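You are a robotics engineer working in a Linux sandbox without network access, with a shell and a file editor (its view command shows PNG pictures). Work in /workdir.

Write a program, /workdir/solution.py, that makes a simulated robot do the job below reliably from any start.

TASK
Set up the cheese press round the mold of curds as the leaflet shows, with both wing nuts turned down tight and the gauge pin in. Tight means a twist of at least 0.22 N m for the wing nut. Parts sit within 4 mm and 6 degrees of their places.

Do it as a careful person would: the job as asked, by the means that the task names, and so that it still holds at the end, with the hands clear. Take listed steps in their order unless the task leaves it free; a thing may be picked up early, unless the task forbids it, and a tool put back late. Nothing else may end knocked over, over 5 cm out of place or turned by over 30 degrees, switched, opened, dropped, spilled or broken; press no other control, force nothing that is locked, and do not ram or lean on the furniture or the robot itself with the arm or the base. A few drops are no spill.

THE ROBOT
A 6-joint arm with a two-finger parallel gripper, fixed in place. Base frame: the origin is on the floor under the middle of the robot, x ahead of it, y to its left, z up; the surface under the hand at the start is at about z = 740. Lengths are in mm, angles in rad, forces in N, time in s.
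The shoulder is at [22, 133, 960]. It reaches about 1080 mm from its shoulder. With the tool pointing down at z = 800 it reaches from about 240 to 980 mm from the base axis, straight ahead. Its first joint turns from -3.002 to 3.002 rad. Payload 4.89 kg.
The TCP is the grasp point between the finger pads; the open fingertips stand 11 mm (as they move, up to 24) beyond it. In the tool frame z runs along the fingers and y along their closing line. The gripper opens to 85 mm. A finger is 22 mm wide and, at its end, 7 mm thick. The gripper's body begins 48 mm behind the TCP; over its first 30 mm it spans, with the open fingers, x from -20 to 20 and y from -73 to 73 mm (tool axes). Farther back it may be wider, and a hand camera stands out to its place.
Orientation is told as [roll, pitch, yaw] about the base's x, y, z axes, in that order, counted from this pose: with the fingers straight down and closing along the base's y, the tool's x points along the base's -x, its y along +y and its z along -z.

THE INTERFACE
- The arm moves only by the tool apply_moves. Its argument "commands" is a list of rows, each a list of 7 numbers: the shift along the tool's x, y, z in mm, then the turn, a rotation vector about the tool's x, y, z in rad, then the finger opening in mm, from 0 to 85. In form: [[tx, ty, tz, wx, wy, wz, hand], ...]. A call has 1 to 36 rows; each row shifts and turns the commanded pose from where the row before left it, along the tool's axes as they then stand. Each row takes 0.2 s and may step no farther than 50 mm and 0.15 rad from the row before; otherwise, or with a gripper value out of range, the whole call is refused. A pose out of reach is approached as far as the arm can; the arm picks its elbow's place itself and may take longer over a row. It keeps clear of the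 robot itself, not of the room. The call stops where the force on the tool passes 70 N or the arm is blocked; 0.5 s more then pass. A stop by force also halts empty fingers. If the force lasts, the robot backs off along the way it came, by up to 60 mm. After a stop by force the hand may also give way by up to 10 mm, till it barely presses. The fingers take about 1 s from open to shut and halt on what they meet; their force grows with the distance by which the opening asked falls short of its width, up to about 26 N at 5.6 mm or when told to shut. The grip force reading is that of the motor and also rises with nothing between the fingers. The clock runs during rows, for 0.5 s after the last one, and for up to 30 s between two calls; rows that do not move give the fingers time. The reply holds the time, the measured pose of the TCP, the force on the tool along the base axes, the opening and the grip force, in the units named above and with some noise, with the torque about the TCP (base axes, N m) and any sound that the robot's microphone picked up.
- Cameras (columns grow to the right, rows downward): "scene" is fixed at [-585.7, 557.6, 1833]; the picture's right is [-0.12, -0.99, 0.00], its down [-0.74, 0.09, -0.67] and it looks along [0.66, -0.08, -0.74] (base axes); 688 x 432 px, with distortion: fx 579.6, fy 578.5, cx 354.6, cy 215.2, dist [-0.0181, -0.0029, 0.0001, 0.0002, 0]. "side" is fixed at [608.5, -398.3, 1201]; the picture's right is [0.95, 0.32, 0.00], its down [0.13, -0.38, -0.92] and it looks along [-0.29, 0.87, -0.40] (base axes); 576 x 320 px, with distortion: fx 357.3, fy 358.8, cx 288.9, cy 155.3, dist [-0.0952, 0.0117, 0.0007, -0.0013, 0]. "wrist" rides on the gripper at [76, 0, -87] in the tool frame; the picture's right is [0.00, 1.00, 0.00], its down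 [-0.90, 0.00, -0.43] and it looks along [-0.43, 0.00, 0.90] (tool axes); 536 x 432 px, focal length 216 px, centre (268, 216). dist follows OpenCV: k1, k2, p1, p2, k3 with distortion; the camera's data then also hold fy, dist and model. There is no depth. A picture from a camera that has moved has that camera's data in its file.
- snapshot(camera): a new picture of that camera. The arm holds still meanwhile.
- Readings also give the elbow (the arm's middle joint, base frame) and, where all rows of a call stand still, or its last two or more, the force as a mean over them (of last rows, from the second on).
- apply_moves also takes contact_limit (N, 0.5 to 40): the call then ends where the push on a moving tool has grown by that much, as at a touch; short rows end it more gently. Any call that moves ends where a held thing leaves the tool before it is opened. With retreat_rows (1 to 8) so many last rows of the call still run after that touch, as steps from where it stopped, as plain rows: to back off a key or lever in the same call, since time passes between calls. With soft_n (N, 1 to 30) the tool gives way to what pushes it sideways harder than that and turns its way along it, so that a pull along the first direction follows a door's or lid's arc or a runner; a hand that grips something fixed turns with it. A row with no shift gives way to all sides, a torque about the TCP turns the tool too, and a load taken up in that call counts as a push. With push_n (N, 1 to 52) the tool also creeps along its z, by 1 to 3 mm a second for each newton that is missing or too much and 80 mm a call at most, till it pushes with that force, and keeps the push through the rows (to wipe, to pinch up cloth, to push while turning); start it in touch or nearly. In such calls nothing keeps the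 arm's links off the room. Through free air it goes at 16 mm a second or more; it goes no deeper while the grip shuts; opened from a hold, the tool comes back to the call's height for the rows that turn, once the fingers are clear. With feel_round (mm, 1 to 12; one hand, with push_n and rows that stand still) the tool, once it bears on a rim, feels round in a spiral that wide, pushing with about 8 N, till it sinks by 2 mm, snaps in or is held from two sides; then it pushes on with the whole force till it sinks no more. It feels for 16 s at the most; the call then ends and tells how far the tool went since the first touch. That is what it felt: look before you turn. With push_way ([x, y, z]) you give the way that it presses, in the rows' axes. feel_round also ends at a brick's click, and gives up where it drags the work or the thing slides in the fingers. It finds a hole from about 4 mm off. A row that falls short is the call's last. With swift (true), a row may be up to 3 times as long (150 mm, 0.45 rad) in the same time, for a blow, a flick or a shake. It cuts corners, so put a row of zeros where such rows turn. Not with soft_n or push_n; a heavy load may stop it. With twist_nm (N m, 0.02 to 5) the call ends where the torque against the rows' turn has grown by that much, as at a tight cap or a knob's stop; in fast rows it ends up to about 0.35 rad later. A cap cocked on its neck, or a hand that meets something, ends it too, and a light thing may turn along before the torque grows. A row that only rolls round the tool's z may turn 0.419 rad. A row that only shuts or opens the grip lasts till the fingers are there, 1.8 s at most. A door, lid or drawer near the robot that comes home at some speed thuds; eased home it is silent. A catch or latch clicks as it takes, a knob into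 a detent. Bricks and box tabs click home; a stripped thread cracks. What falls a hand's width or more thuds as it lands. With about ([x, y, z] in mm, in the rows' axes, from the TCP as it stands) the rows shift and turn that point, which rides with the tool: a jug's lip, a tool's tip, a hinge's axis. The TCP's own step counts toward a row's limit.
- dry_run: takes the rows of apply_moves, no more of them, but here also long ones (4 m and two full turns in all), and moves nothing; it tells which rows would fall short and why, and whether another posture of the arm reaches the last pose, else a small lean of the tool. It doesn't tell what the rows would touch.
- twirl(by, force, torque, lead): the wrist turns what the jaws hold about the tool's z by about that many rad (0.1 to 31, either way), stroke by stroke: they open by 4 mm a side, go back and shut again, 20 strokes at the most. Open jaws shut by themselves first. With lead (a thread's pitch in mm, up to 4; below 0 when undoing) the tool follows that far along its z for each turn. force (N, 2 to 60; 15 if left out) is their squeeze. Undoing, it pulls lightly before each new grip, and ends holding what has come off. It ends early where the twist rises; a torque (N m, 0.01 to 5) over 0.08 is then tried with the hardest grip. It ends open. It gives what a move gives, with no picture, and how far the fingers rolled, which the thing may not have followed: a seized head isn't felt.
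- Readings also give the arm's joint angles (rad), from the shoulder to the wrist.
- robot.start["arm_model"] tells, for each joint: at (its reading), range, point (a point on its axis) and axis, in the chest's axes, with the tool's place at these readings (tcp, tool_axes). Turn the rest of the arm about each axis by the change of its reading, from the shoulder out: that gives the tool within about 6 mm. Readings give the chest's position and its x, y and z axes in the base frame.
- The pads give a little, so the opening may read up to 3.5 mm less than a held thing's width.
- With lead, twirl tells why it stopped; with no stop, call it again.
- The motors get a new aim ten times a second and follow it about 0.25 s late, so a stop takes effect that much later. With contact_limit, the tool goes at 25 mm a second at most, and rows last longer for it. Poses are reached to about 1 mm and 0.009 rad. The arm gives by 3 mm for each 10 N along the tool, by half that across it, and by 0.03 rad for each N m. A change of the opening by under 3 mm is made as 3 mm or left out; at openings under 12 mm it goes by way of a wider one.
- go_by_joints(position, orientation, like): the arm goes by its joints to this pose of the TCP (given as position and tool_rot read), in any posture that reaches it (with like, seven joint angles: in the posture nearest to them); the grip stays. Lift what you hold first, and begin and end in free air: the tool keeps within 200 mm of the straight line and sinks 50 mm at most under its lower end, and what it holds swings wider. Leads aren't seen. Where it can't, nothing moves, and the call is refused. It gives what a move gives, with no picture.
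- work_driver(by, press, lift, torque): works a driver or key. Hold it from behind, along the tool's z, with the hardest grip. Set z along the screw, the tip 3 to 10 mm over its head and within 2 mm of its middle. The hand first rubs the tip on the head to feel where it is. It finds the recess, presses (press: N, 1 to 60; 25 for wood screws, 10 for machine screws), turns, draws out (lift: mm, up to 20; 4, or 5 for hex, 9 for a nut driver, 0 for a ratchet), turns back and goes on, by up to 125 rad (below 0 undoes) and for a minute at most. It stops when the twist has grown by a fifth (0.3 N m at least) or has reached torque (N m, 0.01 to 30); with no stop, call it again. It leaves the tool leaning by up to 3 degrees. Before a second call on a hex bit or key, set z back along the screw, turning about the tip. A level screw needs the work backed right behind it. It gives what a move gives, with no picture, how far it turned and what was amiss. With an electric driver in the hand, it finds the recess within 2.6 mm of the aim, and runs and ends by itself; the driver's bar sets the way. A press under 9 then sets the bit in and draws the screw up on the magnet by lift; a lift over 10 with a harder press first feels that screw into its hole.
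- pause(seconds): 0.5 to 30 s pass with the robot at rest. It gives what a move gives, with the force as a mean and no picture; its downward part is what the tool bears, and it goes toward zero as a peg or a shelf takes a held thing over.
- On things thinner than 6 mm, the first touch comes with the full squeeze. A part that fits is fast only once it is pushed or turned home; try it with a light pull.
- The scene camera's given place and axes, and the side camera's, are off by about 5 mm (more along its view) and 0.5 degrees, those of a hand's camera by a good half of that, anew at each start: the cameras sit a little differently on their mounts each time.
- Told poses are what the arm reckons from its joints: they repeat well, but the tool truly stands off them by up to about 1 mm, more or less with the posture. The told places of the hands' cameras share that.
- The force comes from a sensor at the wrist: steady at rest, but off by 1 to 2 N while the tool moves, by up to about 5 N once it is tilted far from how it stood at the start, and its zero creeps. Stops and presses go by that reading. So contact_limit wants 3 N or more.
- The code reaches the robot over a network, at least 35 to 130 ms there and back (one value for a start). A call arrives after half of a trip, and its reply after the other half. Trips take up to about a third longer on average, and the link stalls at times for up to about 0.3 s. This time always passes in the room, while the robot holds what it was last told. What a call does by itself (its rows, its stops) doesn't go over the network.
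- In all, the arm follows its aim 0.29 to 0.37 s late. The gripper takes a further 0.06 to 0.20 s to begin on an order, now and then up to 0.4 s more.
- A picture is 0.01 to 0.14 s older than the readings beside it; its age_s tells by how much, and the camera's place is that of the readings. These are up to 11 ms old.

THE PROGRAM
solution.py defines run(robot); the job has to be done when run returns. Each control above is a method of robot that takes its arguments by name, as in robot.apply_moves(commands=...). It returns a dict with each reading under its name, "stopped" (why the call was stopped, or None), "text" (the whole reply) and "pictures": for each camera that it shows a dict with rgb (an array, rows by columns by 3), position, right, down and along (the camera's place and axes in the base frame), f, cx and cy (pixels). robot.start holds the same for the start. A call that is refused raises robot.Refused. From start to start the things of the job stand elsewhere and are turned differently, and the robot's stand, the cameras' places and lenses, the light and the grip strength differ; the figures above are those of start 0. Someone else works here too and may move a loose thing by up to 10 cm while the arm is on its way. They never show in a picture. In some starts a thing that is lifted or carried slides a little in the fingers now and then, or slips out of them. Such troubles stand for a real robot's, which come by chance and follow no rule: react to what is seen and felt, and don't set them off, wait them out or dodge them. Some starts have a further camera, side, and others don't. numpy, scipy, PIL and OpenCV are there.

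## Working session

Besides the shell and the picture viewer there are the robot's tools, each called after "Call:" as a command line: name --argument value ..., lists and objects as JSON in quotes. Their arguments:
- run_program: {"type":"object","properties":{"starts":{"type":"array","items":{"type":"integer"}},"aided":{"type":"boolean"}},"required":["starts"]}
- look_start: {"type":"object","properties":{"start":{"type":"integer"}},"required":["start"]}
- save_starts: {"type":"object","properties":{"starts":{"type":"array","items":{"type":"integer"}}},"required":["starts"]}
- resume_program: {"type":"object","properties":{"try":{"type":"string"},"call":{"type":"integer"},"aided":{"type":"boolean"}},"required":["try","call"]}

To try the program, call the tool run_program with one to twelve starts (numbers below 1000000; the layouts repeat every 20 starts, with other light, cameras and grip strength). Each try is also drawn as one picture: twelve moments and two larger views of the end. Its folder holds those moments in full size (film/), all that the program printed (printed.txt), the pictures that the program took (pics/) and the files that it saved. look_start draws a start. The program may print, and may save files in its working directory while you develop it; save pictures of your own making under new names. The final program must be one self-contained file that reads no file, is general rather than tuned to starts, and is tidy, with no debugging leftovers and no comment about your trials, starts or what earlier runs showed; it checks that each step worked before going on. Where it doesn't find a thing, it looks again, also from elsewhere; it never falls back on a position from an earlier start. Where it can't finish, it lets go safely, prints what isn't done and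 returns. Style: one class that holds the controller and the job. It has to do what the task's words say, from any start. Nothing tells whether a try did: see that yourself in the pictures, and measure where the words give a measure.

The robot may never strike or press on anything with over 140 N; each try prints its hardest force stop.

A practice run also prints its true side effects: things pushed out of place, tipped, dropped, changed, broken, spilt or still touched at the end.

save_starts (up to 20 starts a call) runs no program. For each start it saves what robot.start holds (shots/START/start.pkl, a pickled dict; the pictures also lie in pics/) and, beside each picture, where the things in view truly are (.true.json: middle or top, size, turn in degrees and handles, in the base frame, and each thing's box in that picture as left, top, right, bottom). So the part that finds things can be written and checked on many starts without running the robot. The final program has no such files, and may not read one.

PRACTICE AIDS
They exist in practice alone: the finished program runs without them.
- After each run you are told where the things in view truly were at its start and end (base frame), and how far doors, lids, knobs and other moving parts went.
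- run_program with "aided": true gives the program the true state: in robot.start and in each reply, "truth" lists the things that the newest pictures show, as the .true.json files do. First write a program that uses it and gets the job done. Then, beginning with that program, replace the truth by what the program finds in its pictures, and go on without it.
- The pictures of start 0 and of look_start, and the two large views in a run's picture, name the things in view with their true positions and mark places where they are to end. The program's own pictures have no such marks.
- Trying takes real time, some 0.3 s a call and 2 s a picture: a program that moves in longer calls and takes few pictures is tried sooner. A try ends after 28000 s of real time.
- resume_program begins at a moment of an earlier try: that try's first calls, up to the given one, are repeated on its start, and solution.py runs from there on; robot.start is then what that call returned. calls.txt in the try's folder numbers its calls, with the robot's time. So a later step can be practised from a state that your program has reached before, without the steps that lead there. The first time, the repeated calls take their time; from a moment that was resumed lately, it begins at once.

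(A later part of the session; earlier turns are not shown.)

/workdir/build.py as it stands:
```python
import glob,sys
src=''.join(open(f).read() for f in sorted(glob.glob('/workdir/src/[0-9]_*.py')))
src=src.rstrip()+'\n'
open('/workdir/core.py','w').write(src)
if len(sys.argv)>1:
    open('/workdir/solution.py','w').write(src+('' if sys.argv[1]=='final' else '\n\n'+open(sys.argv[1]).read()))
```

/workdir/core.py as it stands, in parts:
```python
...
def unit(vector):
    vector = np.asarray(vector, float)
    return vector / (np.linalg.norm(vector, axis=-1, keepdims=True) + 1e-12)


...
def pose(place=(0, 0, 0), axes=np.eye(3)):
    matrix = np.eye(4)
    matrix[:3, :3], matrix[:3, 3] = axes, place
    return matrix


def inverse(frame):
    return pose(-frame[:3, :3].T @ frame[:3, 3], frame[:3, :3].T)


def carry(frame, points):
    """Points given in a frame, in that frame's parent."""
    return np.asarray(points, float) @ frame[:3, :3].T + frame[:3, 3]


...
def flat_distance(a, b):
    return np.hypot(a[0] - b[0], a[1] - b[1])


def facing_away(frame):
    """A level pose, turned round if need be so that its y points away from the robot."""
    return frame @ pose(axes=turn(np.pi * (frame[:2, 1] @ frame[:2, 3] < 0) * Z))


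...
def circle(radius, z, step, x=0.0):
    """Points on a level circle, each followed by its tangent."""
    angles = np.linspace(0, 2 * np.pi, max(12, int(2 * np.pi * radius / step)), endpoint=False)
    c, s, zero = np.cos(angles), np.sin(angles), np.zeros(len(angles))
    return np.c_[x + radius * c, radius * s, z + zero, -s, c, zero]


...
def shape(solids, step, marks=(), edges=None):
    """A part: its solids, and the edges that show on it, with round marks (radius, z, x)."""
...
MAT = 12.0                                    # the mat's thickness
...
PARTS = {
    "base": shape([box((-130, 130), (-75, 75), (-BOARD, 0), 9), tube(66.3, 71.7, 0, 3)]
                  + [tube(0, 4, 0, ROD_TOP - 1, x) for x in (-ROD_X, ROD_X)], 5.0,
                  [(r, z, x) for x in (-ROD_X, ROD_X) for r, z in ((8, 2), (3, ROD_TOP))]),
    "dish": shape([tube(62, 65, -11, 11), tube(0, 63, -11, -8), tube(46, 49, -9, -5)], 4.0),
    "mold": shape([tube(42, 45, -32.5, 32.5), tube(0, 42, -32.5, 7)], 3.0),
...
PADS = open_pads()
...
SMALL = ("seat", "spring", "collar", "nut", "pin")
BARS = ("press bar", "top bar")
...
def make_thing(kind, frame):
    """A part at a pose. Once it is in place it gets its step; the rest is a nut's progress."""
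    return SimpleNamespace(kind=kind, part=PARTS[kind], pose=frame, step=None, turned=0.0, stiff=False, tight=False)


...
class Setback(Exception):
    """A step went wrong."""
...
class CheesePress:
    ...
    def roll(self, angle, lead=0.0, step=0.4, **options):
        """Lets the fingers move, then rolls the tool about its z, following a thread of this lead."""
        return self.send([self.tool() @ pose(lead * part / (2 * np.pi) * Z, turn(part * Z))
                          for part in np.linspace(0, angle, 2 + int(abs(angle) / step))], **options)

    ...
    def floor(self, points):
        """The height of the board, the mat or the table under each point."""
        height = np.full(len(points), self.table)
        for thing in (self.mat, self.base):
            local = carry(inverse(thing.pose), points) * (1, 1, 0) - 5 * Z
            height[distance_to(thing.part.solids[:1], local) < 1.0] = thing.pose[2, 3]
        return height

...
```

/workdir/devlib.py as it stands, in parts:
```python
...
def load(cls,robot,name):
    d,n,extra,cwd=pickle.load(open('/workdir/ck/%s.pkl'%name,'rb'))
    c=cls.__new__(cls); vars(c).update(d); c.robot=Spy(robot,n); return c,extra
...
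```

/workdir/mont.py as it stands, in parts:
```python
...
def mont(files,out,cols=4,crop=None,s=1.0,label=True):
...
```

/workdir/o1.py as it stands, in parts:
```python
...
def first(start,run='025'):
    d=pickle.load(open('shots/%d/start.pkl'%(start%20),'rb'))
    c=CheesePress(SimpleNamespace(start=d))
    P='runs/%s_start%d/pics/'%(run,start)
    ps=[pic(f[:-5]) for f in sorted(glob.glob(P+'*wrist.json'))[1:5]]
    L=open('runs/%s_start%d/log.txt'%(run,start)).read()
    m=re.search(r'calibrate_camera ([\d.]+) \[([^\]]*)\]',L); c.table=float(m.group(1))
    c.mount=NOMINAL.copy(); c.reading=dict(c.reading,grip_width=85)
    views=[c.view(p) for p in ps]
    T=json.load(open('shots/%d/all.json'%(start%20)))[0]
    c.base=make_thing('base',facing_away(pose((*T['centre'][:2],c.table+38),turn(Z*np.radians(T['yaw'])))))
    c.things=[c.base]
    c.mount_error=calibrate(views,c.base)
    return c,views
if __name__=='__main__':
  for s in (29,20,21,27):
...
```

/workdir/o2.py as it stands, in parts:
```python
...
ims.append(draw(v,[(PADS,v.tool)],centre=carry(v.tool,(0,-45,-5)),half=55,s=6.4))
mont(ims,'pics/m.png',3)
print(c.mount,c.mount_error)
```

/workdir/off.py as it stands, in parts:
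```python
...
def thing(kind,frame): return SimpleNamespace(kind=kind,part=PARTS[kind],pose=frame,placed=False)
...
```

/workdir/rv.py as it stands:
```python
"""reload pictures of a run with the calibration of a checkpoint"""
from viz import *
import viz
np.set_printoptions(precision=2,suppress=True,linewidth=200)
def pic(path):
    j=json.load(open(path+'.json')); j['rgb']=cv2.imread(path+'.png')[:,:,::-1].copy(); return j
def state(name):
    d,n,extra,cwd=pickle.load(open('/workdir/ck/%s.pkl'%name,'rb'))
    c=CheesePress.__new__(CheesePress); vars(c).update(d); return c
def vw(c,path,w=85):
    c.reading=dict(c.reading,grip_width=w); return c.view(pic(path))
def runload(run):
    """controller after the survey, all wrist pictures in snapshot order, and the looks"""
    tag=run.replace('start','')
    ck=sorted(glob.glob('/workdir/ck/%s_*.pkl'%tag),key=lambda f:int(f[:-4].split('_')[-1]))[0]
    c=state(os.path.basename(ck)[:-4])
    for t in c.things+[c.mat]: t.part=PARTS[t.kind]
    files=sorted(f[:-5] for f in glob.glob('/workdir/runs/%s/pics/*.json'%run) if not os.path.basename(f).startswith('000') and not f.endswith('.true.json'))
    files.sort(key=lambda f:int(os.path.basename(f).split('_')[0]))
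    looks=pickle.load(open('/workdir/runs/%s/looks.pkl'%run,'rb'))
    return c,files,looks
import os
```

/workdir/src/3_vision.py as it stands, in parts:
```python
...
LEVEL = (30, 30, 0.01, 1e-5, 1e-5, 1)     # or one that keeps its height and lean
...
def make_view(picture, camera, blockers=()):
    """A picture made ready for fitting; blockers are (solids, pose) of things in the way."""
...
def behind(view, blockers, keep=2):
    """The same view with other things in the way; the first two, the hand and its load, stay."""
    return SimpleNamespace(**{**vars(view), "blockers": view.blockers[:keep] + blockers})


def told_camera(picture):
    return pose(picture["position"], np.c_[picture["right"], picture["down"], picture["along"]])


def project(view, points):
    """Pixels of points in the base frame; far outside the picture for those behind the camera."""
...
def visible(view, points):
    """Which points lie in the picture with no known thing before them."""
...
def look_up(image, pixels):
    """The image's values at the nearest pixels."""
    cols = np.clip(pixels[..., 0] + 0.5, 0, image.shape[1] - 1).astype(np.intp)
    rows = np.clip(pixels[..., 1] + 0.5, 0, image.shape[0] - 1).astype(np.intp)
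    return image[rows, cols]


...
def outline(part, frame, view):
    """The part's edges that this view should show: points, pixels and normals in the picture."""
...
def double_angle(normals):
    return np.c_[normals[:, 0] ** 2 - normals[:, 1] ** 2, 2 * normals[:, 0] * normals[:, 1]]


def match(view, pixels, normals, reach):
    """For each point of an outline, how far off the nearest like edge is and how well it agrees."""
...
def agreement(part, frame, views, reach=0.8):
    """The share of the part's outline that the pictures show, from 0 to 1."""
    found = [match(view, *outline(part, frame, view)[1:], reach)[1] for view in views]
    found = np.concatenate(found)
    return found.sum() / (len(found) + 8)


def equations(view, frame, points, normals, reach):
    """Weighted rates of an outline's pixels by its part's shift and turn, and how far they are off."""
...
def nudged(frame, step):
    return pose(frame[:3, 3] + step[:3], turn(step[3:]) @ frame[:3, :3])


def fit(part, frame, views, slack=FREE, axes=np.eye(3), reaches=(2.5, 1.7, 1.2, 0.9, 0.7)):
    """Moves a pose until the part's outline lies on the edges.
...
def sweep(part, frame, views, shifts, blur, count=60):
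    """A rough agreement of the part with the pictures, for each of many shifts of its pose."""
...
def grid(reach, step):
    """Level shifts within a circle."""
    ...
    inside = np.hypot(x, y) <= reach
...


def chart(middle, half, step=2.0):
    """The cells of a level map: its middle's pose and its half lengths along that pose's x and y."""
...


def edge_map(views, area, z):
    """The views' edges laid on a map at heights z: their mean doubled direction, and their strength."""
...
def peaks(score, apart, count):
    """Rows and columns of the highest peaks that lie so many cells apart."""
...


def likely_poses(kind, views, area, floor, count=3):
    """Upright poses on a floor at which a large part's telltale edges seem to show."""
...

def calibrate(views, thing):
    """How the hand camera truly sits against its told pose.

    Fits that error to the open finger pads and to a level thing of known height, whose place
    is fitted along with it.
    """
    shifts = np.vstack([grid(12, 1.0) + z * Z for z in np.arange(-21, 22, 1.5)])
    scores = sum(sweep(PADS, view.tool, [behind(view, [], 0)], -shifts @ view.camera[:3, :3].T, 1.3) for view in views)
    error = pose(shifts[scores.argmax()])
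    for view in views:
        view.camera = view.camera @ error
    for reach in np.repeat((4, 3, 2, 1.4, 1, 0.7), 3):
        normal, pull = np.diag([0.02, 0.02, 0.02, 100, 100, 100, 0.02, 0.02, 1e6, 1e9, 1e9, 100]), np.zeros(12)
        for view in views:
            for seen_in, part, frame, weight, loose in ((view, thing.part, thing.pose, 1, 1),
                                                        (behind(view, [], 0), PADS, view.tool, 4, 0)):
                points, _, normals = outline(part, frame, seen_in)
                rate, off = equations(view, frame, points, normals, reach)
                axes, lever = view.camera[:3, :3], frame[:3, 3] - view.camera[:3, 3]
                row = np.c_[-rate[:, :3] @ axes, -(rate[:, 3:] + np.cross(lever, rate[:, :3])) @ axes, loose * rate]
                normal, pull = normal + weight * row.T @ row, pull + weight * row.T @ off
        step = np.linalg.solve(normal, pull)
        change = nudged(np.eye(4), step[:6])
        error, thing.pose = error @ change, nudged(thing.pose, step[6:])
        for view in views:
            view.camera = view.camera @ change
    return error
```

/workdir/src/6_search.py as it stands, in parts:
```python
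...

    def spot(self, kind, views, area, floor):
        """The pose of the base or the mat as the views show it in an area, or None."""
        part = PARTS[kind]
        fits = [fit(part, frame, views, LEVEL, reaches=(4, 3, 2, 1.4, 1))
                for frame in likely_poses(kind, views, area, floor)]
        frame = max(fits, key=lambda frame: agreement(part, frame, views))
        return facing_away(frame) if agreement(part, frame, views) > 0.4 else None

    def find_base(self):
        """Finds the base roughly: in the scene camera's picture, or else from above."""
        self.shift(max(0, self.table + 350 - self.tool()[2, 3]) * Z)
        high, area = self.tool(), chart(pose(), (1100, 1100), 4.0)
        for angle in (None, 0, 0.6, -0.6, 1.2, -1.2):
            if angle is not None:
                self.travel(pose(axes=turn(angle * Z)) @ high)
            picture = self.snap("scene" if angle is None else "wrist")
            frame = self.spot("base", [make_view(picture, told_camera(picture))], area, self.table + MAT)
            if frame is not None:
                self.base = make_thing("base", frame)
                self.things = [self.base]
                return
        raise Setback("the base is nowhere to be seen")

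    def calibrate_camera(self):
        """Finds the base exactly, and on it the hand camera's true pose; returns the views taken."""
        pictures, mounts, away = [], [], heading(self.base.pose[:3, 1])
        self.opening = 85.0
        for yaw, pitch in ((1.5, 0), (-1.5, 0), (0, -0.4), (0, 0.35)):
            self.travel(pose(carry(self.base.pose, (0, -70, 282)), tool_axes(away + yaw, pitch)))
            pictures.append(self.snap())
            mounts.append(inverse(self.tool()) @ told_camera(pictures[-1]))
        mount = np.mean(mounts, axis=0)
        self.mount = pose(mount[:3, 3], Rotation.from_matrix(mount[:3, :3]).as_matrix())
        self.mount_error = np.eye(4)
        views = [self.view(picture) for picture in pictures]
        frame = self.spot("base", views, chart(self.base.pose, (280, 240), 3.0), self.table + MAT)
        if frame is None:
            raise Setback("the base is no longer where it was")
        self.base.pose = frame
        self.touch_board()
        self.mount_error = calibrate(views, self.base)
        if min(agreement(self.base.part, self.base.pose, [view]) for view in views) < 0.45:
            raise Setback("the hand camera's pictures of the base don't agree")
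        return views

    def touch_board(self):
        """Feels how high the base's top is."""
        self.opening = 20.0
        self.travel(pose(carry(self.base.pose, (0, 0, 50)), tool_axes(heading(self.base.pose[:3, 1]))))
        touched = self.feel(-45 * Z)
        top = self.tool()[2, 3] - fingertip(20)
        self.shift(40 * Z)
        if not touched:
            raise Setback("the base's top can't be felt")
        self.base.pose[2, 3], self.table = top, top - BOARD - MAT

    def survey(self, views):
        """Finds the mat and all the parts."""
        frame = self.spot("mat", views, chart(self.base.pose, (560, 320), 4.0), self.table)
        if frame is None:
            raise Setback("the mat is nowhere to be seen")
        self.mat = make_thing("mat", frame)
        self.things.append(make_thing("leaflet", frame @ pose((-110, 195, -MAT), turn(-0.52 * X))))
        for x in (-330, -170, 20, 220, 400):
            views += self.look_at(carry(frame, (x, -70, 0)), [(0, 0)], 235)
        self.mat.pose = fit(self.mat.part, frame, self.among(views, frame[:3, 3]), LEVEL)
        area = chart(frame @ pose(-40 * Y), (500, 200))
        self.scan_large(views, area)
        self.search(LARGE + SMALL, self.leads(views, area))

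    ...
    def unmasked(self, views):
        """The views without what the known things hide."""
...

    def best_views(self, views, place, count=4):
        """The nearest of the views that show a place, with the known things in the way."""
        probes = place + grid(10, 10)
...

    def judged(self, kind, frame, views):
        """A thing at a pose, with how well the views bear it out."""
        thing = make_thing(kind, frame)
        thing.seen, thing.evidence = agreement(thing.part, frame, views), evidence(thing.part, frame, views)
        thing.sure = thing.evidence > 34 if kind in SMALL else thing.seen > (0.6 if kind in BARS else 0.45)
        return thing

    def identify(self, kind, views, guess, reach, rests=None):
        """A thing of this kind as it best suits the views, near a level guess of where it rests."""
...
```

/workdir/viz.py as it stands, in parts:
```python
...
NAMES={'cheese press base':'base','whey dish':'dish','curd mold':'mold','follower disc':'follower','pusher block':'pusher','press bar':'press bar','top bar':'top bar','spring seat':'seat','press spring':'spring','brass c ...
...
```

```bash
cd /workdir && python3 - <<'E'
p='src/3_vision.py'; s=open(p).read()
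a=s.index("def calibrate(views, thing):")
s=s[:a]+'''def correct(views, change):
    for view in views:
        view.camera = view.camera @ change


def calibrate_roughly(views):
    """Shifts the views' camera to where the open finger pads look as they do."""
    shifts = np.vstack([grid(12, 1.0) + z * Z for z in np.arange(-21, 22, 1.5)])
    scores = sum(sweep(PADS, view.tool, [behind(view, [], 0)], -shifts @ view.camera[:3, :3].T, 1.3) for view in views)
    correct(views, pose(shifts[scores.argmax()]))


def calibrate(views, thing):
    """Fits the views' camera to the open finger pads and to a level thing of known height.

    That thing's place is fitted along with it.
    """
    for reach in np.repeat((4, 3, 2, 1.4, 1, 0.7), 3):
        normal, pull = np.diag([0.02, 0.02, 0.02, 100, 100, 100, 0.02, 0.02, 1e6, 1e12, 1e12, 100]), np.zeros(12)
        for view in views:
            for seen_in, part, frame, weight, loose in ((view, thing.part, thing.pose, 1, 1),
                                                        (behind(view, [], 0), PADS, view.tool, 4, 0)):
                points, _, normals = outline(part, frame, seen_in)
                rate, off = equations(view, frame, points, normals, reach)
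                axes, lever = view.camera[:3, :3], frame[:3, 3] - view.camera[:3, 3]
                row = np.c_[-rate[:, :3] @ axes, -(rate[:, 3:] + np.cross(lever, rate[:, :3])) @ axes, loose * rate]
                normal, pull = normal + weight * row.T @ row, pull + weight * row.T @ off
        step = np.linalg.solve(normal, pull)
        correct(views, nudged(np.eye(4), step[:6]))
        thing.pose = nudged(thing.pose, step[6:])
'''
open(p,'w').write(s)
p='src/6_search.py'; s=open(p).read()
old=s[s.index("    def spot("):s.index("    def find_base")]
new='''    def spot(self, kind, views, area, floor):
        """The base or the mat as it best suits the views of an area."""
        fits = [fit(PARTS[kind], frame, views, LEVEL, reaches=(4, 3, 2, 1.4, 1))
                for frame in likely_poses(kind, views, area, floor)]
        return max((self.judged(kind, facing_away(frame), views) for frame in fits), key=lambda thing: thing.seen)

'''
s=s.replace(old,new)
s=s.replace('''            frame = self.spot("base", [make_view(picture, told_camera(picture))], area, self.table + MAT)
            if frame is not None:
                self.base = make_thing("base", frame)
                self.things = [self.base]
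                return
''','''            self.base = self.spot("base", [make_view(picture, told_camera(picture))], area, self.table + MAT)
            if self.base.sure:
                self.things = [self.base]
                return
''')
old=s[s.index('        frame = self.spot("base", views, chart(self.base.pose, (280'):s.index("    def touch_board")]
new='''        calibrate_roughly(views)
        self.base.pose = self.spot("base", views, chart(self.base.pose, (280, 240), 3.0), self.table + MAT).pose
        calibrate(views, self.base)
        if min(agreement(self.base.part, self.base.pose, [view]) for view in views) < 0.5:
            raise Setback("the hand camera's pictures of the base don't agree")
        self.touch_board()
        calibrate(views, self.base)
        self.mount_error = inverse(told_camera(pictures[0])) @ views[0].camera
        return views

'''
s=s.replace(old,new)
old=s[s.index('        frame = self.spot("mat"'):s.index('        self.things.append(make_thing("leaflet"')]
new='''        mat = self.spot("mat", views, chart(self.base.pose, (560, 320), 4.0), self.table)
        if not mat.sure:
            raise Setback("the mat is nowhere to be seen")
        self.mat, frame = mat, mat.pose
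'''
s=s.replace(old,new)
s=s.replace("thing.seen > (0.6 if kind in BARS else 0.45)","thing.seen > (0.6 if kind in BARS else 0.42)")
open(p,'w').write(s)
E
python3 build.py; cat > o4.py <<'E'
from rv import *
import time
def truths(T): return [(NAMES[x['name']],np.array(x['centre']),x['tilt']) for x in T if x['name'] in NAMES]
def cross(part,frame,views):
    tot=np.zeros(2)
    for v in views:
        _,px,n=outline(part,frame,v); w=match(v,px,n,.8)[1]; d=double_angle(n)
        m=unit((d*w[:,None]).sum(0)); par=d@m>0.5
        tot+=[(w[par]-.3).sum(),(w[~par]-.3).sum()]
    return tot*part.step/len(views)
def crowds(c,views,area):
    z=c.floor(area.cells.reshape(-1,3)).reshape(area.cells.shape[:2])+6
    field,strength=edge_map(c.unmasked(views),area,z)
    real,imag,strength=(cv2.GaussianBlur(v,(0,0),6/area.step) for v in (field.real,field.imag,strength))
    crowd=strength-np.hypot(real,imag); crowd-=cv2.GaussianBlur(crowd,(0,0),22/area.step)
    return [(area.cells[t]*(1,1,0)+z[t]*Z,crowd[t]) for t in peaks(crowd,5,30) if crowd[t]>0.04]
if __name__=='__main__':
  for run in sys.argv[1:]:
    c,files,looks=runload(run)
    views=[vw(c,f) for f in files[1:5]]
    calibrate_roughly(views); calibrate(views,c.base); c.mount_error=inverse(told_camera(views[0].picture))@views[0].camera
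    c.things=[t for t in c.things if t.kind not in SMALL or t.kind=='pin']
    T=truths(json.load(open('shots/%d/all.json'%(int(run.split('start')[1])%20))))
    views+=[vw(c,files[i]) for l in looks if l['by']=='survey' for i in l['shots']]
    def near(p):
        d=[flat_distance(p,t[1]) for t in T]; i=np.argmin(d); return '%s%d'%(T[i][0],T[i][2]) if d[i]<16 else '-'
    print(run,'survey',' '.join('%s:%.2f'%(near(p),s) for p,s in crowds(c,views,chart(c.mat.pose@pose(-40*Y),(500,200)))))
    for l in looks:
        if l['by']!='search': continue
        vs=[vw(c,files[i]) for i in l['shots']]
        print('  look',carry(inverse(c.base.pose),l['place'])[:2].round())
        for p,s in crowds(c,vs,chart(pose(l['place']),(120,120))):
            nr=c.best_views(vs,p)
            if len(nr)<2 or s<0.06: continue
            b=max((c.identify(k,nr,pose(p),8) for k in SMALL[:4]),key=lambda t:t.evidence)
            if b.evidence>20 or near(p)!='-': print('     %-9s crowd %.2f d%3.0f -> %-6s ev %3.0f seen %.2f cross %s axis %.2f'%(near(p),s,flat_distance(p,l['place']),b.kind,b.evidence,b.seen,cross(b.part,b.pose,nr).round(),b.pose[2,2]))
E
sed -i '1a import sys' o4.py; (python3 o4.py 026_start29 026_start20 > /tmp/a.txt & python3 o4.py 026_start21 026_start27 > /tmp/b.txt; wait); cat /tmp/a.txt /tmp/b.txt
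```

```text
026_start29 survey collar0:0.50 collar0:0.46 spring0:0.41 spring0:0.41 -:0.40 seat0:0.40 seat0:0.39 seat0:0.39 -:0.38 -:0.37 -:0.37 -:0.36 -:0.36 -:0.34 -:0.34 -:0.33 -:0.32 -:0.31 -:0.31 -:0.31 -:0.30 -:0.30 nut90:0.30 -:0.28 -:0.27 -:0.26 nut90:0.26 -:0.25 -:0.25 -:0.25
  look [248. -71.]
     collar0   crowd 0.43 d  2 -> collar ev  84 seen 0.81 cross [34. 51.] axis 0.99
     spring0   crowd 0.35 d 93 -> spring ev  88 seen 0.59 cross [46. 42.] axis 1.00
     collar0   crowd 0.35 d 55 -> collar ev  79 seen 0.79 cross [30. 49.] axis 1.00
     seat0     crowd 0.32 d 98 -> seat   ev  91 seen 0.84 cross [35. 56.] axis 1.00
     nut90     crowd 0.20 d 87 -> nut    ev  54 seen 0.52 cross [30. 24.] axis 0.01
     -         crowd 0.10 d108 -> collar ev  32 seen 0.49 cross [34. -3.] axis -0.08
     -         crowd 0.08 d 91 -> seat   ev  34 seen 0.54 cross [37. -3.] axis 0.08
     -         crowd 0.06 d137 -> seat   ev  88 seen 0.86 cross [91. -3.] axis 0.67
  look [ 298. -215.]
     spring0   crowd 0.44 d 73 -> spring ev 104 seen 0.66 cross [66. 38.] axis 1.00
     spring0   crowd 0.41 d  4 -> spring ev  97 seen 0.61 cross [55. 42.] axis 1.00
     nut90     crowd 0.36 d 94 -> nut    ev  64 seen 0.61 cross [31. 34.] axis -0.14
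     nut90     crowd 0.30 d101 -> nut    ev  62 seen 0.56 cross [30. 32.] axis -0.01
     collar0   crowd 0.25 d120 -> collar ev  80 seen 0.82 cross [38. 42.] axis 1.00
     -         crowd 0.21 d 80 -> seat   ev  47 seen 0.59 cross [50. -3.] axis -0.09
     -         crowd 0.20 d108 -> seat   ev  42 seen 0.55 cross [44. -2.] axis -0.09
     -         crowd 0.18 d 82 -> seat   ev  45 seen 0.58 cross [48. -3.] axis -0.09
     -         crowd 0.17 d120 -> seat   ev  31 seen 0.49 cross [33. -2.] axis -0.09
     -         crowd 0.14 d104 -> seat   ev  47 seen 0.59 cross [49. -2.] axis -0.08
026_start20 survey collar0:0.51 collar0:0.49 seat0:0.43 nut90:0.38 seat0:0.35 -:0.35 -:0.34 -:0.32 nut82:0.32 -:0.32 -:0.32 -:0.31 -:0.31 -:0.31 -:0.30 -:0.29 -:0.27 -:0.27 -:0.26 -:0.26 -:0.26 spring0:0.26 -:0.25 -:0.24 spring90:0.24 spring0:0.24 -:0.24 -:0.23 -:0.23 -:0.23
  look [365.  -1.]
     collar0   crowd 0.43 d  4 -> collar ev  79 seen 0.77 cross [31. 48.] axis 1.00
     nut90     crowd 0.32 d141 -> nut    ev  67 seen 0.58 cross [35. 32.] axis -0.03
     seat0     crowd 0.20 d131 -> seat   ev  88 seen 0.78 cross [38. 50.] axis 1.00
  look [ 277. -115.]
     collar0   crowd 0.43 d  4 -> collar ev  82 seen 0.79 cross [32. 50.] axis 1.00
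     seat0     crowd 0.33 d 72 -> seat   ev  99 seen 0.83 cross [39. 60.] axis 1.00
     seat0     crowd 0.32 d 72 -> seat   ev  75 seen 0.72 cross [29. 46.] axis 1.00
     spring90  crowd 0.26 d105 -> spring ev  40 seen 0.45 cross [30. 10.] axis -0.15
     -         crowd 0.18 d120 -> collar ev  20 seen 0.50 cross [15.  5.] axis 0.96
     spring90  crowd 0.10 d116 -> collar ev  11 seen 0.36 cross [12. -1.] axis 0.00
     -         crowd 0.09 d120 -> seat   ev  41 seen 0.56 cross [43. -2.] axis -0.10
  look [429.  35.]
     collar0   crowd 0.36 d 79 -> collar ev  73 seen 0.75 cross [29. 43.] axis 1.00
     -         crowd 0.25 d 97 -> collar ev  22 seen 0.43 cross [25. -4.] axis 0.21
     -         crowd 0.17 d 45 -> spring ev  53 seen 0.60 cross [45.  8.] axis 0.40
     -         crowd 0.14 d122 -> collar ev  27 seen 0.48 cross [32. -5.] axis 0.36
  look [ 397. -201.]
     nut82     crowd 0.31 d  4 -> nut    ev  70 seen 0.58 cross [35. 35.] axis 0.13
     -         crowd 0.22 d121 -> seat   ev  25 seen 0.45 cross [25. -0.] axis -0.16
     spring90  crowd 0.20 d122 -> spring ev  45 seen 0.46 cross [41.  4.] axis 0.21
     -         crowd 0.16 d106 -> seat   ev  28 seen 0.47 cross [30. -2.] axis -0.14
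     -         crowd 0.13 d 96 -> collar ev  25 seen 0.46 cross [28. -2.] axis -0.14
     -         crowd 0.11 d121 -> seat   ev  42 seen 0.56 cross [42.  0.] axis -0.14
     spring90  crowd 0.11 d141 -> spring ev  30 seen 0.40 cross [39. -8.] axis 0.00
  look [-429.   71.]
     -         crowd 0.17 d 94 -> seat   ev  28 seen 0.53 cross [29. -0.] axis -0.00
     -         crowd 0.13 d 95 -> seat   ev  24 seen 0.45 cross [23.  1.] axis 0.36
     -         crowd 0.13 d 93 -> spring ev  23 seen 0.37 cross [ 43. -20.] axis 0.65
     -         crowd 0.08 d103 -> collar ev  26 seen 0.49 cross [28. -2.] axis 0.51
     -         crowd 0.07 d 42 -> collar ev  26 seen 0.47 cross [28. -2.] axis -0.01
  look [-429.  -85.]
     -         crowd 0.09 d 12 -> seat   ev  20 seen 0.42 cross [27. -7.] axis 0.24
  look [473. -99.]
     spring0   crowd 0.44 d  7 -> spring ev 119 seen 0.68 cross [69. 50.] axis 1.00
     -         crowd 0.18 d 91 -> seat   ev  20 seen 0.52 cross [22. -2.] axis 0.02
     -         crowd 0.13 d137 -> seat   ev  22 seen 0.50 cross [22. -0.] axis -0.02
026_start21 survey spring0:0.45 collar0:0.45 seat0:0.43 collar0:0.41 -:0.35 -:0.32 spring0:0.32 nut89:0.32 nut89:0.31 -:0.31 -:0.31 -:0.31 -:0.31 -:0.30 nut90:0.30 -:0.30 -:0.30 -:0.29 -:0.29 spring0:0.29 -:0.28 -:0.28 -:0.28 seat52:0.27 -:0.26 -:0.26 -:0.25 -:0.25 -:0.24 -:0.24
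  look [375. -33.]
     collar0   crowd 0.42 d 73 -> collar ev  87 seen 0.83 cross [36. 51.] axis 1.00
     collar0   crowd 0.39 d  4 -> collar ev  82 seen 0.79 cross [30. 51.] axis 1.00
     nut89     crowd 0.32 d 81 -> nut    ev  63 seen 0.56 cross [35. 28.] axis -0.03
     nut89     crowd 0.28 d 68 -> nut    ev  19 seen 0.37 cross [28. -9.] axis -0.04
     seat52    crowd 0.19 d 51 -> collar ev  -0 seen 0.29 cross [ 4. -4.] axis -0.10
     seat52    crowd 0.18 d 53 -> seat   ev  30 seen 0.48 cross [17. 13.] axis 0.53
     -         crowd 0.17 d142 -> spring ev  33 seen 0.61 cross [30.  3.] axis 0.74
     -         crowd 0.13 d108 -> seat   ev  20 seen 0.49 cross [22. -1.] axis -0.12
     -         crowd 0.12 d109 -> collar ev  47 seen 0.76 cross [47. -0.] axis 0.62
  look [ 233. -145.]
     spring0   crowd 0.40 d  4 -> spring ev  87 seen 0.58 cross [42. 45.] axis 1.00
     nut90     crowd 0.28 d103 -> nut    ev  83 seen 0.61 cross [38. 46.] axis -0.11
     -         crowd 0.15 d 60 -> spring ev  23 seen 0.49 cross [15.  8.] axis 0.35
     -         crowd 0.12 d116 -> seat   ev  45 seen 0.57 cross [48. -3.] axis 0.04
     -         crowd 0.10 d 82 -> collar ev  23 seen 0.57 cross [24. -1.] axis 0.46
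  look [253.  35.]
     seat0     crowd 0.39 d  7 -> seat   ev  89 seen 0.78 cross [36. 54.] axis 0.99
     collar0   crowd 0.32 d154 -> collar ev  83 seen 0.81 cross [32. 51.] axis 1.00
     collar0   crowd 0.08 d125 -> collar ev  75 seen 0.75 cross [29. 46.] axis 1.00
  look [ 411. -177.]
     spring0   crowd 0.42 d 10 -> spring ev  88 seen 0.59 cross [51. 36.] axis 1.00
     nut89     crowd 0.32 d103 -> nut    ev  85 seen 0.63 cross [29. 56.] axis -0.03
     nut90     crowd 0.30 d120 -> nut    ev  84 seen 0.64 cross [40. 44.] axis 0.03
     seat52    crowd 0.25 d139 -> seat   ev  55 seen 0.61 cross [39. 15.] axis 0.62
     -         crowd 0.18 d117 -> nut    ev  42 seen 0.45 cross [ 60. -18.] axis 0.97
     -         crowd 0.15 d116 -> collar ev  27 seen 0.48 cross [27. -0.] axis -0.22
     -         crowd 0.15 d115 -> collar ev  34 seen 0.52 cross [36. -2.] axis -0.23
     -         crowd 0.14 d129 -> seat   ev  37 seen 0.53 cross [40. -3.] axis -0.22
     -         crowd 0.10 d135 -> spring ev  46 seen 0.49 cross [24. 23.] axis 0.68
026_start27 survey collar0:0.46 seat0:0.41 seat0:0.38 nut89:0.33 -:0.33 -:0.33 -:0.32 collar0:0.32 spring0:0.32 -:0.32 -:0.32 nut139:0.31 -:0.31 -:0.31 spring0:0.30 -:0.30 -:0.29 -:0.28 collar0:0.28 -:0.27 -:0.26 -:0.26 -:0.25 -:0.25 -:0.24 -:0.23 -:0.23 -:0.22 -:0.21 -:0.20
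  look [301.  21.]
     collar0   crowd 0.43 d  4 -> collar ev  69 seen 0.71 cross [27. 41.] axis 1.00
     spring0   crowd 0.41 d 96 -> spring ev 104 seen 0.67 cross [50. 55.] axis 1.00
     seat0     crowd 0.33 d 79 -> seat   ev  85 seen 0.76 cross [35. 50.] axis 1.00
     -         crowd 0.09 d130 -> spring ev  26 seen 0.39 cross [16.  9.] axis 0.66
  look [ 461. -185.]
     seat0     crowd 0.38 d  3 -> seat   ev  84 seen 0.75 cross [32. 52.] axis 1.00
     -         crowd 0.22 d106 -> collar ev  35 seen 0.52 cross [34.  1.] axis -0.22
     -         crowd 0.13 d125 -> seat   ev  42 seen 0.55 cross [43. -1.] axis -0.23
     nut139    crowd 0.11 d128 -> spring ev  31 seen 0.41 cross [31.  0.] axis 0.60
     nut139    crowd 0.11 d128 -> collar ev   9 seen 0.36 cross [11. -1.] axis -0.01
  look [-431.  -85.]
     -         crowd 0.34 d117 -> seat   ev  23 seen 0.48 cross [28. -6.] axis 0.20
     -         crowd 0.24 d122 -> seat   ev  21 seen 0.42 cross [22. -1.] axis 0.35
     -         crowd 0.08 d 76 -> collar ev  25 seen 0.62 cross [26. -1.] axis 0.00
  look [ 265. -203.]
     nut89     crowd 0.30 d  4 -> nut    ev  66 seen 0.58 cross [32. 34.] axis 0.00
     -         crowd 0.21 d 91 -> seat   ev  50 seen 0.61 cross [49.  1.] axis -0.15
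     -         crowd 0.20 d112 -> seat   ev  28 seen 0.47 cross [28.  1.] axis -0.16
     -         crowd 0.16 d 95 -> seat   ev  45 seen 0.58 cross [48. -3.] axis -0.15
     -         crowd 0.13 d115 -> seat   ev  38 seen 0.53 cross [39. -1.] axis -0.15
     -         crowd 0.07 d134 -> nut    ev  53 seen 0.49 cross [ 70. -18.] axis 0.96
     -         crowd 0.06 d115 -> seat   ev  22 seen 0.58 cross [11. 12.] axis 0.94
     pin0      crowd 0.06 d121 -> nut    ev  11 seen 0.40 cross [9. 2.] axis 0.03
```

```bash
cd /workdir && cat > o5.py <<'E'
from o4 import *
ims=[]
for run in sys.argv[1:]:
    c,files,looks=runload(run)
    views=[vw(c,f) for f in files[1:5]]
    calibrate_roughly(views); calibrate(views,c.base); c.mount_error=inverse(told_camera(views[0].picture))@views[0].camera
    c.things=[t for t in c.things if t.kind not in SMALL or t.kind=='pin']
    vs=[vw(c,files[i]) for l in looks if l['by']=='survey' for i in l['shots']]
    fr=c.mat.pose@pose(-40*Y)
    acc=np.zeros((440,1080,3)); W=np.zeros((440,1080))+1e-12
    for v in vs:
        im,m,d=top(v,fr,(-540,540),(-220,220)); w=m*(200/d)**12; acc+=im*w[...,None]; W+=w
    im=(acc/W[...,None]).astype(np.uint8)
    for k,(p,s) in enumerate(crowds(c,views+vs,chart(fr,(500,200)))):
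        q=carry(inverse(fr),p); q=(int(q[0]+540),int(220-q[1]))
        cv2.circle(im,q,12,(0,0,255),1); cv2.putText(im,'%d'%k,(q[0]+10,q[1]-8),0,0.4,(0,255,255),1)
    ims.append(im)
mont(ims,'pics/m.png',2)
E
python3 o5.py 026_start29 026_start20 026_start21 026_start27
```

```text
(no output)
```

View /workdir/pics/m.png

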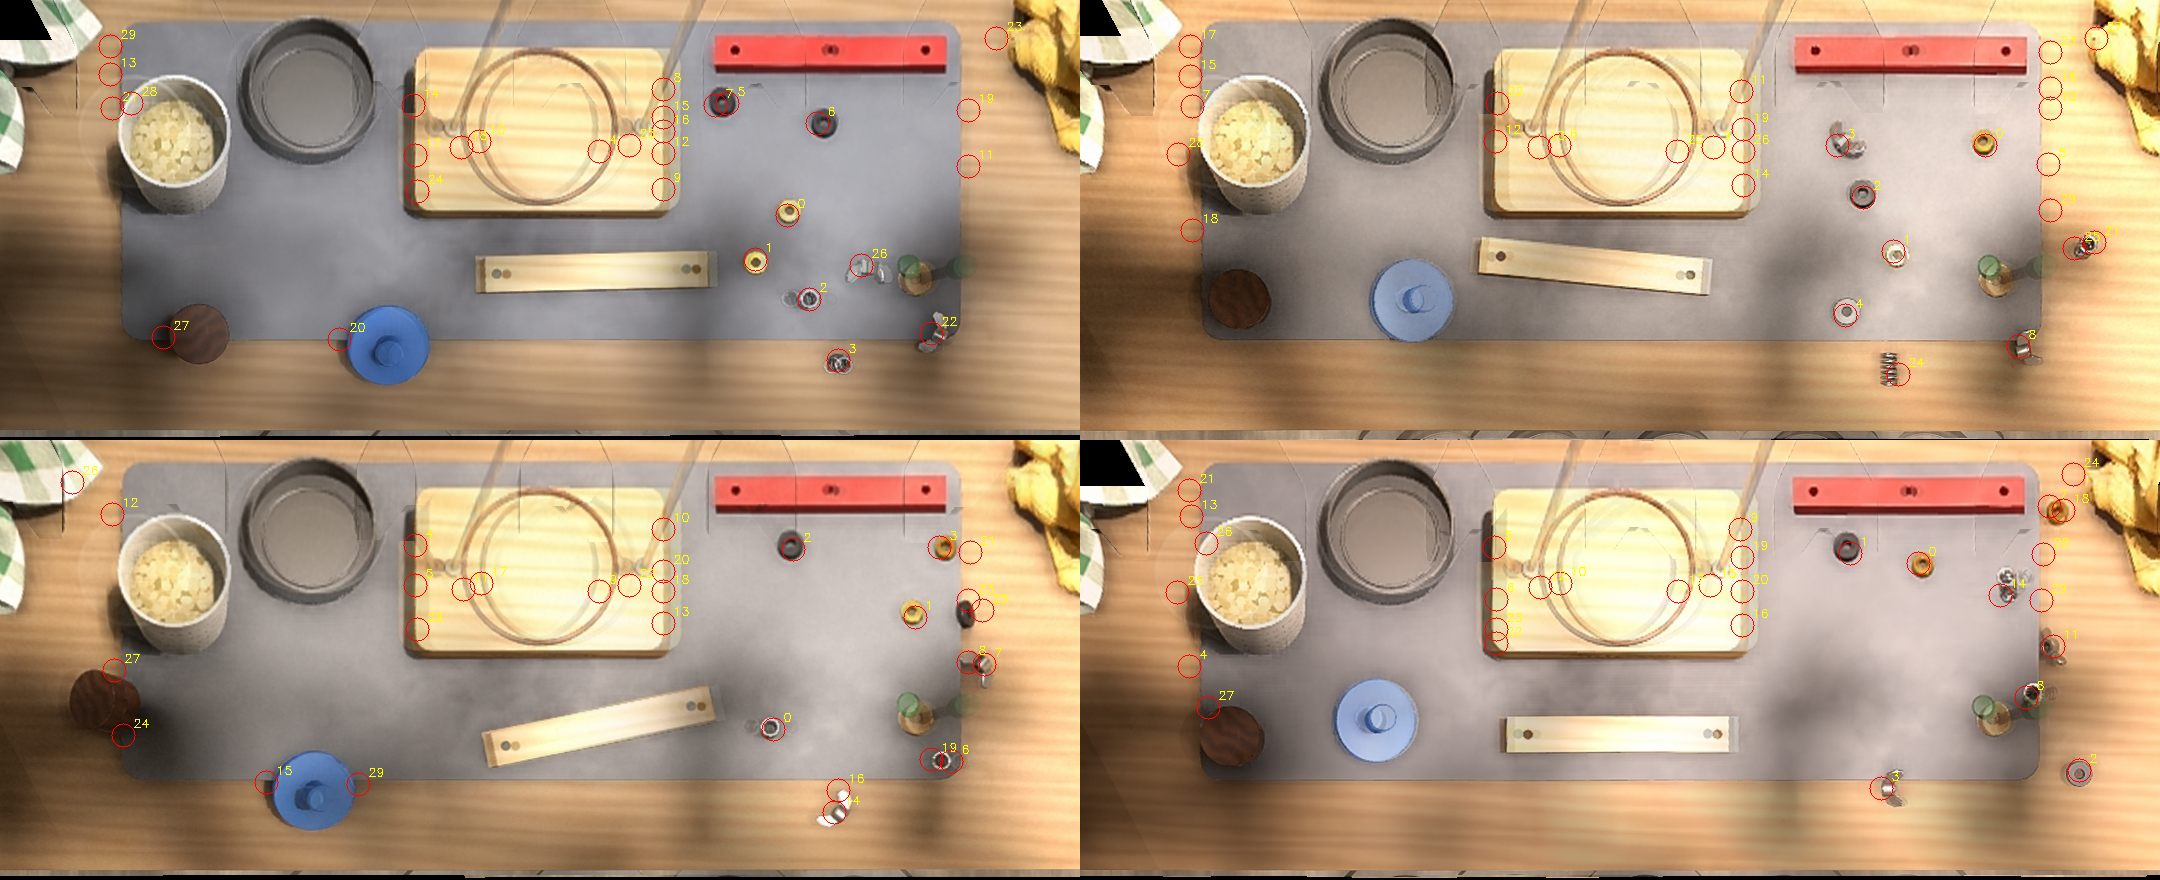

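```bash
cd /workdir && cat > o6.py <<'E'
from o4 import *
from scipy.ndimage import median_filter
def crowds2(c,views,area,mode):
    z=c.floor(area.cells.reshape(-1,3)).reshape(area.cells.shape[:2])+6
    field,strength=edge_map(c.unmasked(views),area,z)
    out=[]
    for m in mode:
        f,s=field,strength
        if m:
            long=np.maximum(median_filter(s,(1,m)),median_filter(s,(m,1)))
            k=np.maximum(0,1-long/(s+1e-3)); f=f*k; s=s*k
        real,imag,s=(cv2.GaussianBlur(v,(0,0),6/area.step) for v in (f.real,f.imag,s))
        crowd=s-np.hypot(real,imag); crowd-=cv2.GaussianBlur(crowd,(0,0),22/area.step)
        out.append([(area.cells[t]*(1,1,0)+z[t]*Z,crowd[t]) for t in peaks(crowd,5,24)])
    return out
for run in sys.argv[1:]:
    c,files,looks=runload(run)
    views=[vw(c,f) for f in files[1:5]]
    calibrate_roughly(views); calibrate(views,c.base); c.mount_error=inverse(told_camera(views[0].picture))@views[0].camera
    c.things=[t for t in c.things if t.kind not in SMALL or t.kind=='pin']
    vs=[vw(c,files[i]) for l in looks if l['by']=='survey' for i in l['shots']]
    T=truths(json.load(open('shots/%d/all.json'%(int(run.split('start')[1])%20))))
    def near(p):
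        d=[flat_distance(p,t[1]) for t in T]; i=np.argmin(d); return '%s%d'%(T[i][0][:3],T[i][2]) if d[i]<16 else '-'
    t=time.time()
    for L in crowds2(c,views+vs,chart(c.mat.pose@pose(-40*Y),(500,200)),(31,41)):
        print(run,' '.join('%s:%.0f'%(near(p),100*s) for p,s in L))
    print(time.time()-t)
E
python3 o6.py 026_start29 026_start20 026_start21 026_start27
```

```text
026_start29 col0:38 col0:32 spr0:17 sea0:16 spr0:15 -:12 sea0:11 nut90:9 -:8 -:8 -:7 nut90:7 -:6 -:6 -:6 -:5 pin0:5 -:5 -:4 -:4 -:4 -:4 -:4 -:3
026_start29 col0:48 col0:41 sea0:34 spr0:27 spr0:25 sea0:17 -:16 nut90:12 -:9 nut90:9 -:8 -:8 -:7 -:6 -:6 -:6 -:5 -:5 -:5 -:5 -:5 -:4 -:4 -:3
2.5880203247070312
026_start20 col0:33 col0:23 sea0:17 sea0:15 spr0:14 nut82:12 -:9 spr90:7 -:7 -:7 -:6 nut90:6 -:6 -:6 -:6 -:5 -:5 -:5 -:4 pin0:4 -:4 -:4 spr90:3 -:3
026_start20 col0:46 col0:45 sea0:33 sea0:22 sea0:21 nut90:18 nut82:16 spr0:14 spr90:12 -:10 -:10 -:9 -:9 -:8 -:8 -:7 -:6 -:6 -:6 -:5 spr90:5 -:5 -:4 pin0:4
2.6570019721984863
026_start21 col0:27 spr0:19 spr0:19 col0:14 sea0:14 spr0:13 spr0:12 -:10 -:9 -:9 -:9 nut90:8 -:8 -:8 -:7 nut89:7 -:6 -:6 -:6 sea52:6 nut89:6 -:6 -:6 sea52:5
026_start21 col0:38 spr0:27 sea0:21 col0:17 spr0:17 spr0:14 nut89:13 -:12 -:12 -:11 -:11 nut90:11 -:10 -:10 -:7 -:7 -:7 -:7 -:7 -:7 -:6 -:6 -:6 sea52:6
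2.7556700706481934
026_start27 col0:24 sea0:18 nut89:16 sea0:14 spr0:12 spr0:10 -:10 col0:9 -:8 -:8 nut139:7 -:6 -:6 -:5 -:5 pin0:5 -:5 -:5 -:4 -:4 -:4 -:3 -:3 -:3
026_start27 col0:41 sea0:25 sea0:23 nut89:20 spr0:13 spr0:13 col0:11 -:10 nut139:9 -:9 pin0:8 -:8 -:7 -:7 -:5 -:5 -:5 -:5 -:5 -:5 -:4 -:4 -:4 -:4
2.610751152038574
```

```bash
cd /workdir && cat > o6.py <<'E'
from o4 import *
def oddness(views,area,z,d=12,b=5):
    cells=(area.cells*(1,1,0)+np.multiply.outer(z,Z)); total,count=0,0.1
    for view in views:
        colour=np.log(look_up(view.rgb,project(view,cells))+20); around=cv2.blur(colour,(b,b))
        odd=np.min([np.linalg.norm(colour-np.roll(around,by,axis),axis=2) for by in (d,-d) for axis in (0,1)],axis=0)
        weight=visible(view,cells.reshape(-1,3)).reshape(z.shape)*(250/np.linalg.norm(cells-view.camera[:3,3],axis=2))**2
        total,count=total+weight*np.minimum(odd,0.7),count+weight
    return cv2.GaussianBlur(total/count,(0,0),3)
def crowds2(c,views,area):
    z=c.floor(area.cells.reshape(-1,3)).reshape(area.cells.shape[:2])+6
    out=[]
    for d in (12,16):
        crowd=oddness(c.unmasked(views),area,z,d)
        out.append([(area.cells[t]*(1,1,0)+z[t]*Z,crowd[t]) for t in peaks(crowd,7,18)])
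    return out,crowd
ims=[]
for run in sys.argv[1:]:
    c,files,looks=runload(run)
    views=[vw(c,f) for f in files[1:5]]
    calibrate_roughly(views); calibrate(views,c.base); c.mount_error=inverse(told_camera(views[0].picture))@views[0].camera
    c.things=[t for t in c.things if t.kind not in SMALL or t.kind=='pin']
    vs=[vw(c,files[i]) for l in looks if l['by']=='survey' for i in l['shots']]
    T=truths(json.load(open('shots/%d/all.json'%(int(run.split('start')[1])%20))))
    def near(p):
        d=[flat_distance(p,t[1]) for t in T]; i=np.argmin(d); return '%s%d'%(T[i][0][:3],T[i][2]) if d[i]<16 else '-'
    t=time.time()
    Ls,crowd=crowds2(c,views+vs,chart(c.mat.pose@pose(-40*Y),(500,200)))
    for L in Ls:
        print(run,' '.join('%s:%.0f'%(near(p),100*s) for p,s in L))
    print(time.time()-t); ims.append(cv2.cvtColor(np.clip(crowd[::-1]*600,0,255).astype(np.uint8),cv2.COLOR_GRAY2BGR))
mont(ims,'pics/m.png',2,s=1.5)
E
python3 o6.py 026_start29 026_start20 026_start21 026_start27
```

```text
026_start29 -:59 sea0:56 col0:49 col0:49 sea0:47 -:46 -:40 spr0:36 spr0:36 nut90:35 -:35 -:35 -:30 -:26 -:25 -:25 -:25 -:24
026_start29 -:61 sea0:60 -:52 col0:50 col0:50 -:48 sea0:47 -:45 spr0:39 nut90:39 spr0:39 -:36 -:27 -:26 -:26 -:26 -:26 -:25
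4.66017746925354
026_start20 -:58 col0:55 sea0:48 -:46 spr90:44 sea0:42 col0:41 nut90:38 nut82:35 -:35 spr0:34 -:33 -:29 -:28 -:26 -:26 -:25 -:25
026_start20 -:59 col0:56 -:52 sea0:51 spr90:48 sea0:47 -:45 col0:41 nut90:40 nut82:39 spr0:34 -:33 -:29 -:28 -:27 -:26 -:26 -:26
4.719103813171387
026_start21 -:59 sea52:54 sea0:52 col0:52 col0:52 -:47 -:38 nut90:36 nut89:34 spr0:34 -:31 -:29 spr0:29 -:27 -:27 -:26 -:25 -:24
026_start21 -:61 sea52:57 col0:54 -:53 col0:52 -:52 sea0:51 -:42 -:41 nut89:39 -:39 nut90:38 spr0:37 spr0:29 -:28 -:28 -:27 -:27
4.769798994064331
026_start27 -:58 col0:54 sea0:50 col0:49 -:47 sea0:42 spr0:37 nut89:36 nut139:33 -:33 spr0:29 pin0:27 -:26 -:26 -:25 -:24 -:23 -:23
026_start27 -:60 col0:56 -:53 col0:47 sea0:47 -:44 sea0:43 spr0:41 nut89:41 spr0:35 nut139:35 pin0:27 -:27 -:27 -:26 -:25 -:25 -:24
4.878650665283203
```

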